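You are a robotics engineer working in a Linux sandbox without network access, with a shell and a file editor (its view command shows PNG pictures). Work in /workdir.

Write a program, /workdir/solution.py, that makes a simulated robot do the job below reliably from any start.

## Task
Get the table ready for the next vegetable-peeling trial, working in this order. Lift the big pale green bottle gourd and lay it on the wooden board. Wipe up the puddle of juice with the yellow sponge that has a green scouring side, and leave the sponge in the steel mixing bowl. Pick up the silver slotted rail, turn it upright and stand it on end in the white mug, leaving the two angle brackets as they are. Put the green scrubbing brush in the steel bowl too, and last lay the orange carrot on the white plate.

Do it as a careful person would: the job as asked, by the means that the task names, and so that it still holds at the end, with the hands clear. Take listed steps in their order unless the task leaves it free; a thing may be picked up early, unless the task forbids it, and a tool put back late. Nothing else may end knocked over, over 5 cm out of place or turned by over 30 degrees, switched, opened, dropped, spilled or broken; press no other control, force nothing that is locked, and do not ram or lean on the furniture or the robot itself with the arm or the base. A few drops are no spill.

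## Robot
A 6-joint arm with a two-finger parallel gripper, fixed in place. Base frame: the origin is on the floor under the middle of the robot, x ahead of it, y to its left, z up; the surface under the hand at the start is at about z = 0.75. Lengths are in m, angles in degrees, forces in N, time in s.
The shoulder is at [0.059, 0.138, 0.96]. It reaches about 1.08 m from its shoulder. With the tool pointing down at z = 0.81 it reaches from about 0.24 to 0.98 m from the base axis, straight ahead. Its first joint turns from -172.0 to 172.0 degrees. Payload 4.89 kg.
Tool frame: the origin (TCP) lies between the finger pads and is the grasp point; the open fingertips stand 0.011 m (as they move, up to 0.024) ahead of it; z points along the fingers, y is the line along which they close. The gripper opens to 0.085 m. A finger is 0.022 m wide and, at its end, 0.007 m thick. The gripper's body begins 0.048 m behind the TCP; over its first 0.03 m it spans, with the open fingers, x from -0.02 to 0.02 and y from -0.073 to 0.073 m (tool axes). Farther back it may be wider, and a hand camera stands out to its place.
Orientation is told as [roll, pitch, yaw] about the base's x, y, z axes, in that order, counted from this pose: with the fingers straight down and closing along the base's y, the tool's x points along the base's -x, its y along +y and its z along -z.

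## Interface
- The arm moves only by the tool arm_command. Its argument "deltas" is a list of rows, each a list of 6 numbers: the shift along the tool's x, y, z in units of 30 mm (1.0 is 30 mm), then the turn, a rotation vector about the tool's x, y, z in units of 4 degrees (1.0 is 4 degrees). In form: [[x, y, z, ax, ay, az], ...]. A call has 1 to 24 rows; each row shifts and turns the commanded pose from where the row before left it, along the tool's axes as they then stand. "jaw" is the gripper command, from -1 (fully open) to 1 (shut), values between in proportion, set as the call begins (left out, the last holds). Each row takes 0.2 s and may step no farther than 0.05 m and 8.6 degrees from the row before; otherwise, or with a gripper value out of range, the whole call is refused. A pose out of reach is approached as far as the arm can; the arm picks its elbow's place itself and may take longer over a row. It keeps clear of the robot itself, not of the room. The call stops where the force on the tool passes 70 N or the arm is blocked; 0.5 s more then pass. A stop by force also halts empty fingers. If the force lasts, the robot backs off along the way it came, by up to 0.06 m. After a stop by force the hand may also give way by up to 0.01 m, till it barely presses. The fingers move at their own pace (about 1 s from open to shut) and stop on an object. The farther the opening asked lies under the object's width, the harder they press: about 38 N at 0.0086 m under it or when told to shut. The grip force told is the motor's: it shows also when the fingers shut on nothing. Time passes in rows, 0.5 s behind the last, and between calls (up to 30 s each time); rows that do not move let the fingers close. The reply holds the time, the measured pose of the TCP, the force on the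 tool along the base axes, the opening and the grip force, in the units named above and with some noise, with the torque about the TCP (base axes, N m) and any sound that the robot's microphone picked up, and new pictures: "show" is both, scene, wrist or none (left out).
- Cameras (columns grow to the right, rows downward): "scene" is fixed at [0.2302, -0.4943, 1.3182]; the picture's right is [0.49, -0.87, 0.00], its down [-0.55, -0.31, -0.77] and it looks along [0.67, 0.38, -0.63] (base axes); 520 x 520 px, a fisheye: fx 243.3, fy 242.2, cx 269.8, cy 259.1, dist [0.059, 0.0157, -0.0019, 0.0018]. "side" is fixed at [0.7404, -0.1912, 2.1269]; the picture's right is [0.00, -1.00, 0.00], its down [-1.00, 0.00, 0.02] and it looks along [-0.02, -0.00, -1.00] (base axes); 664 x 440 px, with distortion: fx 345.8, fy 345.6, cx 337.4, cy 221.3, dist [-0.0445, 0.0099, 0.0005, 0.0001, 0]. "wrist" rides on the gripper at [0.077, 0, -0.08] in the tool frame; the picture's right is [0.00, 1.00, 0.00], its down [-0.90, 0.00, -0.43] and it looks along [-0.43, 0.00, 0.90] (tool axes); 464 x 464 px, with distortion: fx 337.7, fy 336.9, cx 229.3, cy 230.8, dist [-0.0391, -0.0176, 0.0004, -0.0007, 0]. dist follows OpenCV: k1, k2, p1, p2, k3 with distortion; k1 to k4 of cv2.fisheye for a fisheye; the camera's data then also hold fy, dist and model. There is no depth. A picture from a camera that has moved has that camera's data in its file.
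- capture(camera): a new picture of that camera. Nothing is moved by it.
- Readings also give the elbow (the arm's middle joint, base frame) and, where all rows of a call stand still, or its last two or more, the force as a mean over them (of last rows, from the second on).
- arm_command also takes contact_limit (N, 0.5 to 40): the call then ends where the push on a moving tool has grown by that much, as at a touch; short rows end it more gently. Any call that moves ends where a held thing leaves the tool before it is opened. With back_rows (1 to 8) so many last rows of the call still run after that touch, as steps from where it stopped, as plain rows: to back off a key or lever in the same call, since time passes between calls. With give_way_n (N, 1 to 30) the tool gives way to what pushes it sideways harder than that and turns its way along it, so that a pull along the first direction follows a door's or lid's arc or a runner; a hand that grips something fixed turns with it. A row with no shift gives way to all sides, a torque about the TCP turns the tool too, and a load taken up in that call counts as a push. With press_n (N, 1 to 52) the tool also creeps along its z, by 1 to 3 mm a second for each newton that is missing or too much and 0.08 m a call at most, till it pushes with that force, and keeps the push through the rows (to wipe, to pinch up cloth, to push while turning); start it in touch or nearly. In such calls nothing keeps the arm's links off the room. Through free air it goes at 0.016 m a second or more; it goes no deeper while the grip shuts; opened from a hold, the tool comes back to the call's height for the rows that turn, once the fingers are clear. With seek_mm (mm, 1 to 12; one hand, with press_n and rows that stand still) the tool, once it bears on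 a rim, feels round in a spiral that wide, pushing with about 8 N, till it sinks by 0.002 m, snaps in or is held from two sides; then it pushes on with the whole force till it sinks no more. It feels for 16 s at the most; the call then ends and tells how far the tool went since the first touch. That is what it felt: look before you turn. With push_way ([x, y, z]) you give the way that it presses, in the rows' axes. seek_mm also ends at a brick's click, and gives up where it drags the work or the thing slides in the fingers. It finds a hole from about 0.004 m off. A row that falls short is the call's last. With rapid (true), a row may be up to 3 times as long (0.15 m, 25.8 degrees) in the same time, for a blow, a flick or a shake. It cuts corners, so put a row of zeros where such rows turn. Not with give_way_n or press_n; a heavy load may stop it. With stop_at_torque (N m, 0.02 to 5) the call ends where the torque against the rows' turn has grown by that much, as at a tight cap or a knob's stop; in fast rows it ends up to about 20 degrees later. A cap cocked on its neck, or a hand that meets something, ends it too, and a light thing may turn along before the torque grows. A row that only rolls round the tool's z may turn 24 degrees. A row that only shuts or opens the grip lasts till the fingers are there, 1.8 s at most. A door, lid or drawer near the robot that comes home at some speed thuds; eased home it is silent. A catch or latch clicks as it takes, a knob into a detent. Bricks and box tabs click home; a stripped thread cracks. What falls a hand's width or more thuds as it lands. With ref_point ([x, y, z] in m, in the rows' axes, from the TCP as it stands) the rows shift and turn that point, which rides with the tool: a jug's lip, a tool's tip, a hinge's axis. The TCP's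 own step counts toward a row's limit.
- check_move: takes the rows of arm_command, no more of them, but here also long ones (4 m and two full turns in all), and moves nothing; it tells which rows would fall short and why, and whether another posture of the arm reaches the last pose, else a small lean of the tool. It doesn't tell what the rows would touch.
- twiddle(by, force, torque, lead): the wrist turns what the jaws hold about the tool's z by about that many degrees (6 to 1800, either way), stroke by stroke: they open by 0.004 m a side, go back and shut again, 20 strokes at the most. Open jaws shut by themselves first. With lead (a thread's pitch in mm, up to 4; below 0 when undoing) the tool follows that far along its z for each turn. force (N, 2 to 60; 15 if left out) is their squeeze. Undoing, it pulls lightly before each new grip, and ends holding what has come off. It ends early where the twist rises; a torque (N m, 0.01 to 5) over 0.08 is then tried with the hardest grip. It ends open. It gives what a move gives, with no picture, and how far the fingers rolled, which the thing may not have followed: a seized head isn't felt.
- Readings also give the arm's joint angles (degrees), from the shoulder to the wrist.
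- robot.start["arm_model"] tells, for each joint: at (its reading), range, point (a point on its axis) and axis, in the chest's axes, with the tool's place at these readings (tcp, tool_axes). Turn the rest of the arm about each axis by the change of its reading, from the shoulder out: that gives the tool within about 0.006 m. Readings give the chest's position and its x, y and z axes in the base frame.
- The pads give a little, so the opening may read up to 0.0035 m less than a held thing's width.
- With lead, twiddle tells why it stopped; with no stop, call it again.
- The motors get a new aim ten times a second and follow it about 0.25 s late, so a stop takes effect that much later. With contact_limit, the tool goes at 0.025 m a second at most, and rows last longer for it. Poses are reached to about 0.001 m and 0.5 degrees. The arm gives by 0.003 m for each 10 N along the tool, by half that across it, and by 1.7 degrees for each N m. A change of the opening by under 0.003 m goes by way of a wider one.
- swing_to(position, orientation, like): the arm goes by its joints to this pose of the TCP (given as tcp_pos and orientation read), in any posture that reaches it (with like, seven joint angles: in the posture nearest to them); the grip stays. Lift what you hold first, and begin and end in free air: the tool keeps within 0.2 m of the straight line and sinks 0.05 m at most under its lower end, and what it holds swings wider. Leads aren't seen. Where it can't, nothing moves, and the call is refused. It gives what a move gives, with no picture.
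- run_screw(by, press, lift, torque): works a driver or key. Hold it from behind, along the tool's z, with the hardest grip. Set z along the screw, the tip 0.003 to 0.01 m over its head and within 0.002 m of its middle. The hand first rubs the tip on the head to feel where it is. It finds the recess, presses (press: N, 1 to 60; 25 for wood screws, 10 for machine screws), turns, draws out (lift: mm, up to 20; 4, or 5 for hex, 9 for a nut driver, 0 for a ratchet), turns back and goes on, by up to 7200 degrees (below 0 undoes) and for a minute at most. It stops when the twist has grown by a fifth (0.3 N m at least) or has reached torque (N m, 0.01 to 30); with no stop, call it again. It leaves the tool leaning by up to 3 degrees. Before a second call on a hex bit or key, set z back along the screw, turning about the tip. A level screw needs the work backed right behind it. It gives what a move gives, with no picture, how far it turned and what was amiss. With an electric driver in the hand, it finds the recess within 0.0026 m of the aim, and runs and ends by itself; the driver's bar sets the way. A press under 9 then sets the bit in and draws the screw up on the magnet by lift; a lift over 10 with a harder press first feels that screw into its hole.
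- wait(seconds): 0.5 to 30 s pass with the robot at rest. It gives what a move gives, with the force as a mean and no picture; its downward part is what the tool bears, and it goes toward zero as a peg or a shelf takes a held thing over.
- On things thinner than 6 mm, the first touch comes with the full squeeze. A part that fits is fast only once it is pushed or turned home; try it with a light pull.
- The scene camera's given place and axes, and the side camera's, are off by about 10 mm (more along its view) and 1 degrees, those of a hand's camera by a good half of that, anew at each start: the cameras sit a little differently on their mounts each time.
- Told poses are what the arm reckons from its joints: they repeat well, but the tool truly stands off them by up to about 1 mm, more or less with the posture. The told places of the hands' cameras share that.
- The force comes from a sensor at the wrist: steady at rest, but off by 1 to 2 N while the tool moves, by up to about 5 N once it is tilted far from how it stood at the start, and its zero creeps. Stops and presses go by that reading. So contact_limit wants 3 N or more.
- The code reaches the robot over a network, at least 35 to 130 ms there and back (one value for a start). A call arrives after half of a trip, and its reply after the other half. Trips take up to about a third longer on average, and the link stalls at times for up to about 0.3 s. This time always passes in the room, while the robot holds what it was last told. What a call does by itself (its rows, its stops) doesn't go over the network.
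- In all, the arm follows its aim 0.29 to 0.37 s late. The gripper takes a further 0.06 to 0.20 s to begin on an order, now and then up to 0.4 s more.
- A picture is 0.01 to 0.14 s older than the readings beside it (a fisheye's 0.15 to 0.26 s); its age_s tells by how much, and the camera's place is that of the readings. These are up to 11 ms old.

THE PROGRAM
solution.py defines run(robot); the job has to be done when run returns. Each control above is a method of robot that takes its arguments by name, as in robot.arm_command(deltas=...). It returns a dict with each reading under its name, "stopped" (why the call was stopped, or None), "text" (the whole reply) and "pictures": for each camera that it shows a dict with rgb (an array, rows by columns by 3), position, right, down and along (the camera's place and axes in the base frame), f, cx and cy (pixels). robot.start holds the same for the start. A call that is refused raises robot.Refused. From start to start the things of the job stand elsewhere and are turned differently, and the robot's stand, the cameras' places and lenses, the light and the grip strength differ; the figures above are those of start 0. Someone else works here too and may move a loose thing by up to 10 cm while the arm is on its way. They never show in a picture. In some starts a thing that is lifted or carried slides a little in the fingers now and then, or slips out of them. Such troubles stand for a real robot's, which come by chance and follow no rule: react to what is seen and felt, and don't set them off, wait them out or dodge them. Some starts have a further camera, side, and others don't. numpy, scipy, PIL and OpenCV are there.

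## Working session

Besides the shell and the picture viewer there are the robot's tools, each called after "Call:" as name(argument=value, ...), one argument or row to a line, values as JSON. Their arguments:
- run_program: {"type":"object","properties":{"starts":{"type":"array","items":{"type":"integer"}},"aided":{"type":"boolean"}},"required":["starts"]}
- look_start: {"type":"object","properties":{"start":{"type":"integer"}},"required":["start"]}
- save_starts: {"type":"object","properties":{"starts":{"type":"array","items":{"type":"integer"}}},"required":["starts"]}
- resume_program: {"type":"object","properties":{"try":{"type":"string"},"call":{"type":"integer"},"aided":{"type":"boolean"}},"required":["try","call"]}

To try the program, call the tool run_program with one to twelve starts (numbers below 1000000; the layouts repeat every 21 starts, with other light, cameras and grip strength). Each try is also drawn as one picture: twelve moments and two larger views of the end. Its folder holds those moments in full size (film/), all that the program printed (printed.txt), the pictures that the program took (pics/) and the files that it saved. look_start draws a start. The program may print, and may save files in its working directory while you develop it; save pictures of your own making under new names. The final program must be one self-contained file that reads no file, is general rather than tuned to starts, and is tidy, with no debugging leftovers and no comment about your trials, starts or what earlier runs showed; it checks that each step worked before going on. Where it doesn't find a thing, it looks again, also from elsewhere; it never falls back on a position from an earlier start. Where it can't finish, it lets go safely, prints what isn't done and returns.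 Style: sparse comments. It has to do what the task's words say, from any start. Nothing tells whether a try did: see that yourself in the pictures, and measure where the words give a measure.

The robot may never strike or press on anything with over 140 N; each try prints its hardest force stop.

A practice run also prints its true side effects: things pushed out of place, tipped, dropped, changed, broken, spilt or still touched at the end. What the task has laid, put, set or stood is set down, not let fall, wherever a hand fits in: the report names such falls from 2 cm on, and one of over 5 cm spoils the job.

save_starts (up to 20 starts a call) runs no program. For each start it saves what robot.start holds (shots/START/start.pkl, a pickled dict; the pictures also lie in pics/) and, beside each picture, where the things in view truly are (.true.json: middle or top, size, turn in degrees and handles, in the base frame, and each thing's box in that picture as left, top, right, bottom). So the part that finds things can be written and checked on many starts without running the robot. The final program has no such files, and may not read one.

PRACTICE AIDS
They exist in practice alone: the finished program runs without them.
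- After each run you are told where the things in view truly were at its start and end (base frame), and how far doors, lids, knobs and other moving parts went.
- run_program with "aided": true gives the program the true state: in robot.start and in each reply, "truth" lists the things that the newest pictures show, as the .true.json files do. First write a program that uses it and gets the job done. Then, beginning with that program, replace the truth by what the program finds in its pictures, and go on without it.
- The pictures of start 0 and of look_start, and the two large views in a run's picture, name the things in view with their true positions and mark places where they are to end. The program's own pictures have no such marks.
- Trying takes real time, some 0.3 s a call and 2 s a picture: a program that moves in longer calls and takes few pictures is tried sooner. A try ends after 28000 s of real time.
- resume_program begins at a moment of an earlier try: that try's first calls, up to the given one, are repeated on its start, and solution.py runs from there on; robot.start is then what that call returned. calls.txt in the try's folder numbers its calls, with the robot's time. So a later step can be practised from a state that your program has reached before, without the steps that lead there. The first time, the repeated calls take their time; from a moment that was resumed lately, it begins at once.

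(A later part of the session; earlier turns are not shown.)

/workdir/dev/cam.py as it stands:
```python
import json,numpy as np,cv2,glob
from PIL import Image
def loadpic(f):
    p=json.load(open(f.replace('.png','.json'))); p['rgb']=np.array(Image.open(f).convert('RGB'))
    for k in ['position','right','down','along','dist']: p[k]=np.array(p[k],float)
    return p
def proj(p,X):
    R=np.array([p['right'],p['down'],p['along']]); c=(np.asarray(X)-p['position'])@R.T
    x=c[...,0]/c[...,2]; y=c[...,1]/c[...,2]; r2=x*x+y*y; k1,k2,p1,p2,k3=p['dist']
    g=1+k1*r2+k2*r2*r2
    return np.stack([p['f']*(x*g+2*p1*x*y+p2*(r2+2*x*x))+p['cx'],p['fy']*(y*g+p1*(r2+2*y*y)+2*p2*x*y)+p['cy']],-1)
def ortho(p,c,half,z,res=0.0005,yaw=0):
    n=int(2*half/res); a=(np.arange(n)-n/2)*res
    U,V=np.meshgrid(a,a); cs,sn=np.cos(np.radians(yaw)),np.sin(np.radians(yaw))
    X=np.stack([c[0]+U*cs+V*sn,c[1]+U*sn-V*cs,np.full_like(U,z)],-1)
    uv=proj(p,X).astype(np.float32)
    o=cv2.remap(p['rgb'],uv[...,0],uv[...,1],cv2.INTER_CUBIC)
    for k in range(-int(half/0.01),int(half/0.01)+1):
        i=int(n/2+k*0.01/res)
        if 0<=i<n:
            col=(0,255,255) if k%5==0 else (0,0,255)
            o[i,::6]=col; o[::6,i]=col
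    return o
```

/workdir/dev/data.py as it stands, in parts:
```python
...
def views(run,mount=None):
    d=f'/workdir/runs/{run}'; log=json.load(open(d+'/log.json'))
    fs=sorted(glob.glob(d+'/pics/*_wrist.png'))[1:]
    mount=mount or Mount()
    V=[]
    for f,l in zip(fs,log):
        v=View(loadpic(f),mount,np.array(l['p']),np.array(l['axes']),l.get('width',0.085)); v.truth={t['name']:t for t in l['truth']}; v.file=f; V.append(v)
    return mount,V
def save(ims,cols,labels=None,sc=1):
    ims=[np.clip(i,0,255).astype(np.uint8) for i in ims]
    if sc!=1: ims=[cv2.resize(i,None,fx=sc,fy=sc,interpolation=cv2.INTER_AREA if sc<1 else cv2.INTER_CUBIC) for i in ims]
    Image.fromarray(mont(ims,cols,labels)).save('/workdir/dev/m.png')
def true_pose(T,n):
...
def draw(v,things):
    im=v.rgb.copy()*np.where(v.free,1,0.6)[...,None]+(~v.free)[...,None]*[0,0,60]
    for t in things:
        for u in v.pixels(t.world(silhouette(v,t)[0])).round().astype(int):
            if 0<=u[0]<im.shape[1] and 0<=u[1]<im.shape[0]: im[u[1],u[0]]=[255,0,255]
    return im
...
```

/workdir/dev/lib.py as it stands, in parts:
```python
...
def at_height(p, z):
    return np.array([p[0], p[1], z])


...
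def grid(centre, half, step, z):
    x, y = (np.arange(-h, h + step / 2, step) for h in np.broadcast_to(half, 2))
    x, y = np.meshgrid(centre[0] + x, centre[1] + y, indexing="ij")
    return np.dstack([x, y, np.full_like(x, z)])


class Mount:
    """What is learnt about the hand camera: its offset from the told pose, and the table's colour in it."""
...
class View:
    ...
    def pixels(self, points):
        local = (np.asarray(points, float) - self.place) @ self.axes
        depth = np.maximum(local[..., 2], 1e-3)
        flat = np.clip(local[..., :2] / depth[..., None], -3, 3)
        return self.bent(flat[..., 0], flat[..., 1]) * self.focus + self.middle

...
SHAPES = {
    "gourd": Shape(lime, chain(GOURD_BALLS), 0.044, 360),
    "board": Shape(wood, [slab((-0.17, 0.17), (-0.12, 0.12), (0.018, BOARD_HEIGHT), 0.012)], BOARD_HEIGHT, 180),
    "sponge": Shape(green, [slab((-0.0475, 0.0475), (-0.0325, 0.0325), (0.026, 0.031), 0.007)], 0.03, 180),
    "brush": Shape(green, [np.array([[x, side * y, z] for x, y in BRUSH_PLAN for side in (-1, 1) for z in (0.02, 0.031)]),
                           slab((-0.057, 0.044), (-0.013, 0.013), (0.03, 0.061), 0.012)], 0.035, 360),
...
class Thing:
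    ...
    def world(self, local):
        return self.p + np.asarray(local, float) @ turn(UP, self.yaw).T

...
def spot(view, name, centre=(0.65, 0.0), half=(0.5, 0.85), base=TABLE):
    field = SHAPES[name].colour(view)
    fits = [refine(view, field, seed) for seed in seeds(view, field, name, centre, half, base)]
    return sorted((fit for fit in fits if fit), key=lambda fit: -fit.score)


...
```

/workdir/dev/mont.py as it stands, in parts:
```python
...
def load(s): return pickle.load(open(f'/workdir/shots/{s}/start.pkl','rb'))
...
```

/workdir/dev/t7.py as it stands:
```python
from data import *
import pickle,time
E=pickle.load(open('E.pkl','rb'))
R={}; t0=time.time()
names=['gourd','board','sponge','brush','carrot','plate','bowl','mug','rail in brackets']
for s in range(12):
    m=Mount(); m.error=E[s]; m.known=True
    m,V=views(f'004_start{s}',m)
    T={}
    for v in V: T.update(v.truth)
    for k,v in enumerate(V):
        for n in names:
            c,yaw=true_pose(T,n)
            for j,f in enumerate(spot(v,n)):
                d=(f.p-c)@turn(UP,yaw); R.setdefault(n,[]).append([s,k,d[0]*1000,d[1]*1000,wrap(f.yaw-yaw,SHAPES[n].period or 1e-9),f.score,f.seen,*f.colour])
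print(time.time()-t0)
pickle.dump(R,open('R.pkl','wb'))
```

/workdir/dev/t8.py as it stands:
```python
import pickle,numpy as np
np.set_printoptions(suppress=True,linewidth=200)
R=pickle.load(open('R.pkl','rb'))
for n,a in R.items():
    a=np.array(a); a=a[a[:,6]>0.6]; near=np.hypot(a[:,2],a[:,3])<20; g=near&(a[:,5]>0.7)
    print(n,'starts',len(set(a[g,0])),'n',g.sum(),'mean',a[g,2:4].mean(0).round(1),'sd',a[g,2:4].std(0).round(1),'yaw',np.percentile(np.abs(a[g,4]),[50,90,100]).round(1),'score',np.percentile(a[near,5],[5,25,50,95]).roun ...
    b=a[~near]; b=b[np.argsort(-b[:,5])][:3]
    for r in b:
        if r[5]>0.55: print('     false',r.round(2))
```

```bash
cd /workdir/dev; python3 t7.py; python3 t8.py; cat > t11.py <<'E'
from data import *
import pickle
E=pickle.load(open('E.pkl','rb'))
ims=[]
for s in range(12):
    m=Mount(); m.error=E[s]; m.known=True
    m,V=views(f'004_start{s}',m)
    for n in ['carrot','brush']:
        b=[(f.score+0.3*f.seen-f.distance,f,v) for v in V for f in spot(v,n)[:1]]
        if not b: continue
        _,f,v=max(b,key=lambda x:x[0])
        c,yaw=true_pose(V[-1].truth,n)
        P=Thing(n,at_height(c,0.75),yaw+(180 if n=='carrot' else 0)).world(grid((0,0),(0.1,0.04),0.0005,SHAPES[n].height))
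        im=draw(v,[f]).astype(np.float32); u=v.pixels(P).astype(np.float32)
        ims.append((n,cv2.remap(im,u,None,cv2.INTER_LINEAR)))
save([i for n,i in ims if n=='carrot'][:8]+[i for n,i in ims if n=='brush'][:8],8)
E
python3 t11.py
```

```text
63.82725548744202
gourd starts 12 n 43 mean [-0.7  0. ] sd [2.3 1. ] yaw [0.1 0.2 0.5] score [0.21 0.31 0.82 0.99] col [-0.41 -0.41  0.2 ] [-0.37 -0.32  0.33]
     false [ 3.    1.   28.94  0.01  1.15  0.62  1.   -0.39 -0.39  0.28]
     false [ 8.    1.   30.64 -0.59  1.31  0.6   1.   -0.4  -0.39  0.28]
     false [ 2.    1.   31.08 -1.71  1.12  0.6   1.   -0.38 -0.36  0.24]
board starts 12 n 27 mean [0.1 0.1] sd [1.  0.8] yaw [0.2 0.4 0.6] score [0.99 1.   1.   1.  ] col [-0.06  0.33  0.  ] [-0.04  0.37  0.11]
carrot starts 12 n 35 mean [-1.4  0.3] sd [9.5 2.4] yaw [179.2 179.6 180. ] score [0.22 0.57 0.81 1.  ] col [ 0.44  0.13 -0.39] [ 0.52  0.22 -0.19]
     false [  2.     0.   -21.3    4.92 178.66   0.75   1.     0.5    0.14  -0.37]
     false [ 11.     0.   -21.57   2.73 179.18   0.75   1.     0.5    0.12  -0.37]
     false [  9.     0.    21.03   1.34 179.57   0.65   1.     0.49   0.16  -0.27]
plate starts 12 n 29 mean [ 0.3 -0.2] sd [1.1 1.1] yaw [0. 0. 0.] score [0.98 1.   1.   1.  ] col [-0.34  0.66  0.45] [-0.27  0.7   0.56]
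mug starts 12 n 32 mean [1.1 0.5] sd [1.6 1.2] yaw [0. 0. 0.] score [0.6  0.86 0.9  1.  ] col [-0.26  0.54 -0.28] [-0.18  0.66  0.15]
rail in brackets starts 12 n 45 mean [ 0.3 -0.5] sd [1.6 0.9] yaw [0.2 0.5 0.7] score [0.72 0.81 0.88 0.97] col [-0.25  0.56 -0.22] [-0.18  0.64  0.27]
sponge starts 12 n 66 mean [-0.  0.] sd [1.  0.9] yaw [0.2 0.6 1. ] score [0.3  0.88 1.   1.  ] col [-0.8   0.25 -0.45] [-0.63  0.37 -0.34]
brush starts 10 n 73 mean [-0.6 -0.4] sd [3.1 1.1] yaw [  0.4 178.7 179.9] score [0.26 0.39 0.61 1.  ] col [-0.63  0.26 -0.26] [-0.56  0.35 -0.13]
     false [  1.     5.    33.8  114.42 -10.1    0.72   0.63  -0.72   0.35  -0.35]
     false [  1.     5.    22.91 116.37 163.29   0.58   0.62  -0.72   0.35  -0.35]
     false [   8.      1.   -198.04  104.83  134.22    0.58    0.61   -0.77    0.27   -0.4 ]
bowl starts 8 n 8 mean [-0.1 -0.1] sd [1.9 3. ] yaw [0. 0. 0.] score [0.91 0.93 0.94 0.98] col [-0.25  0.63 -0.49] [-0.22  0.66 -0.38]
```

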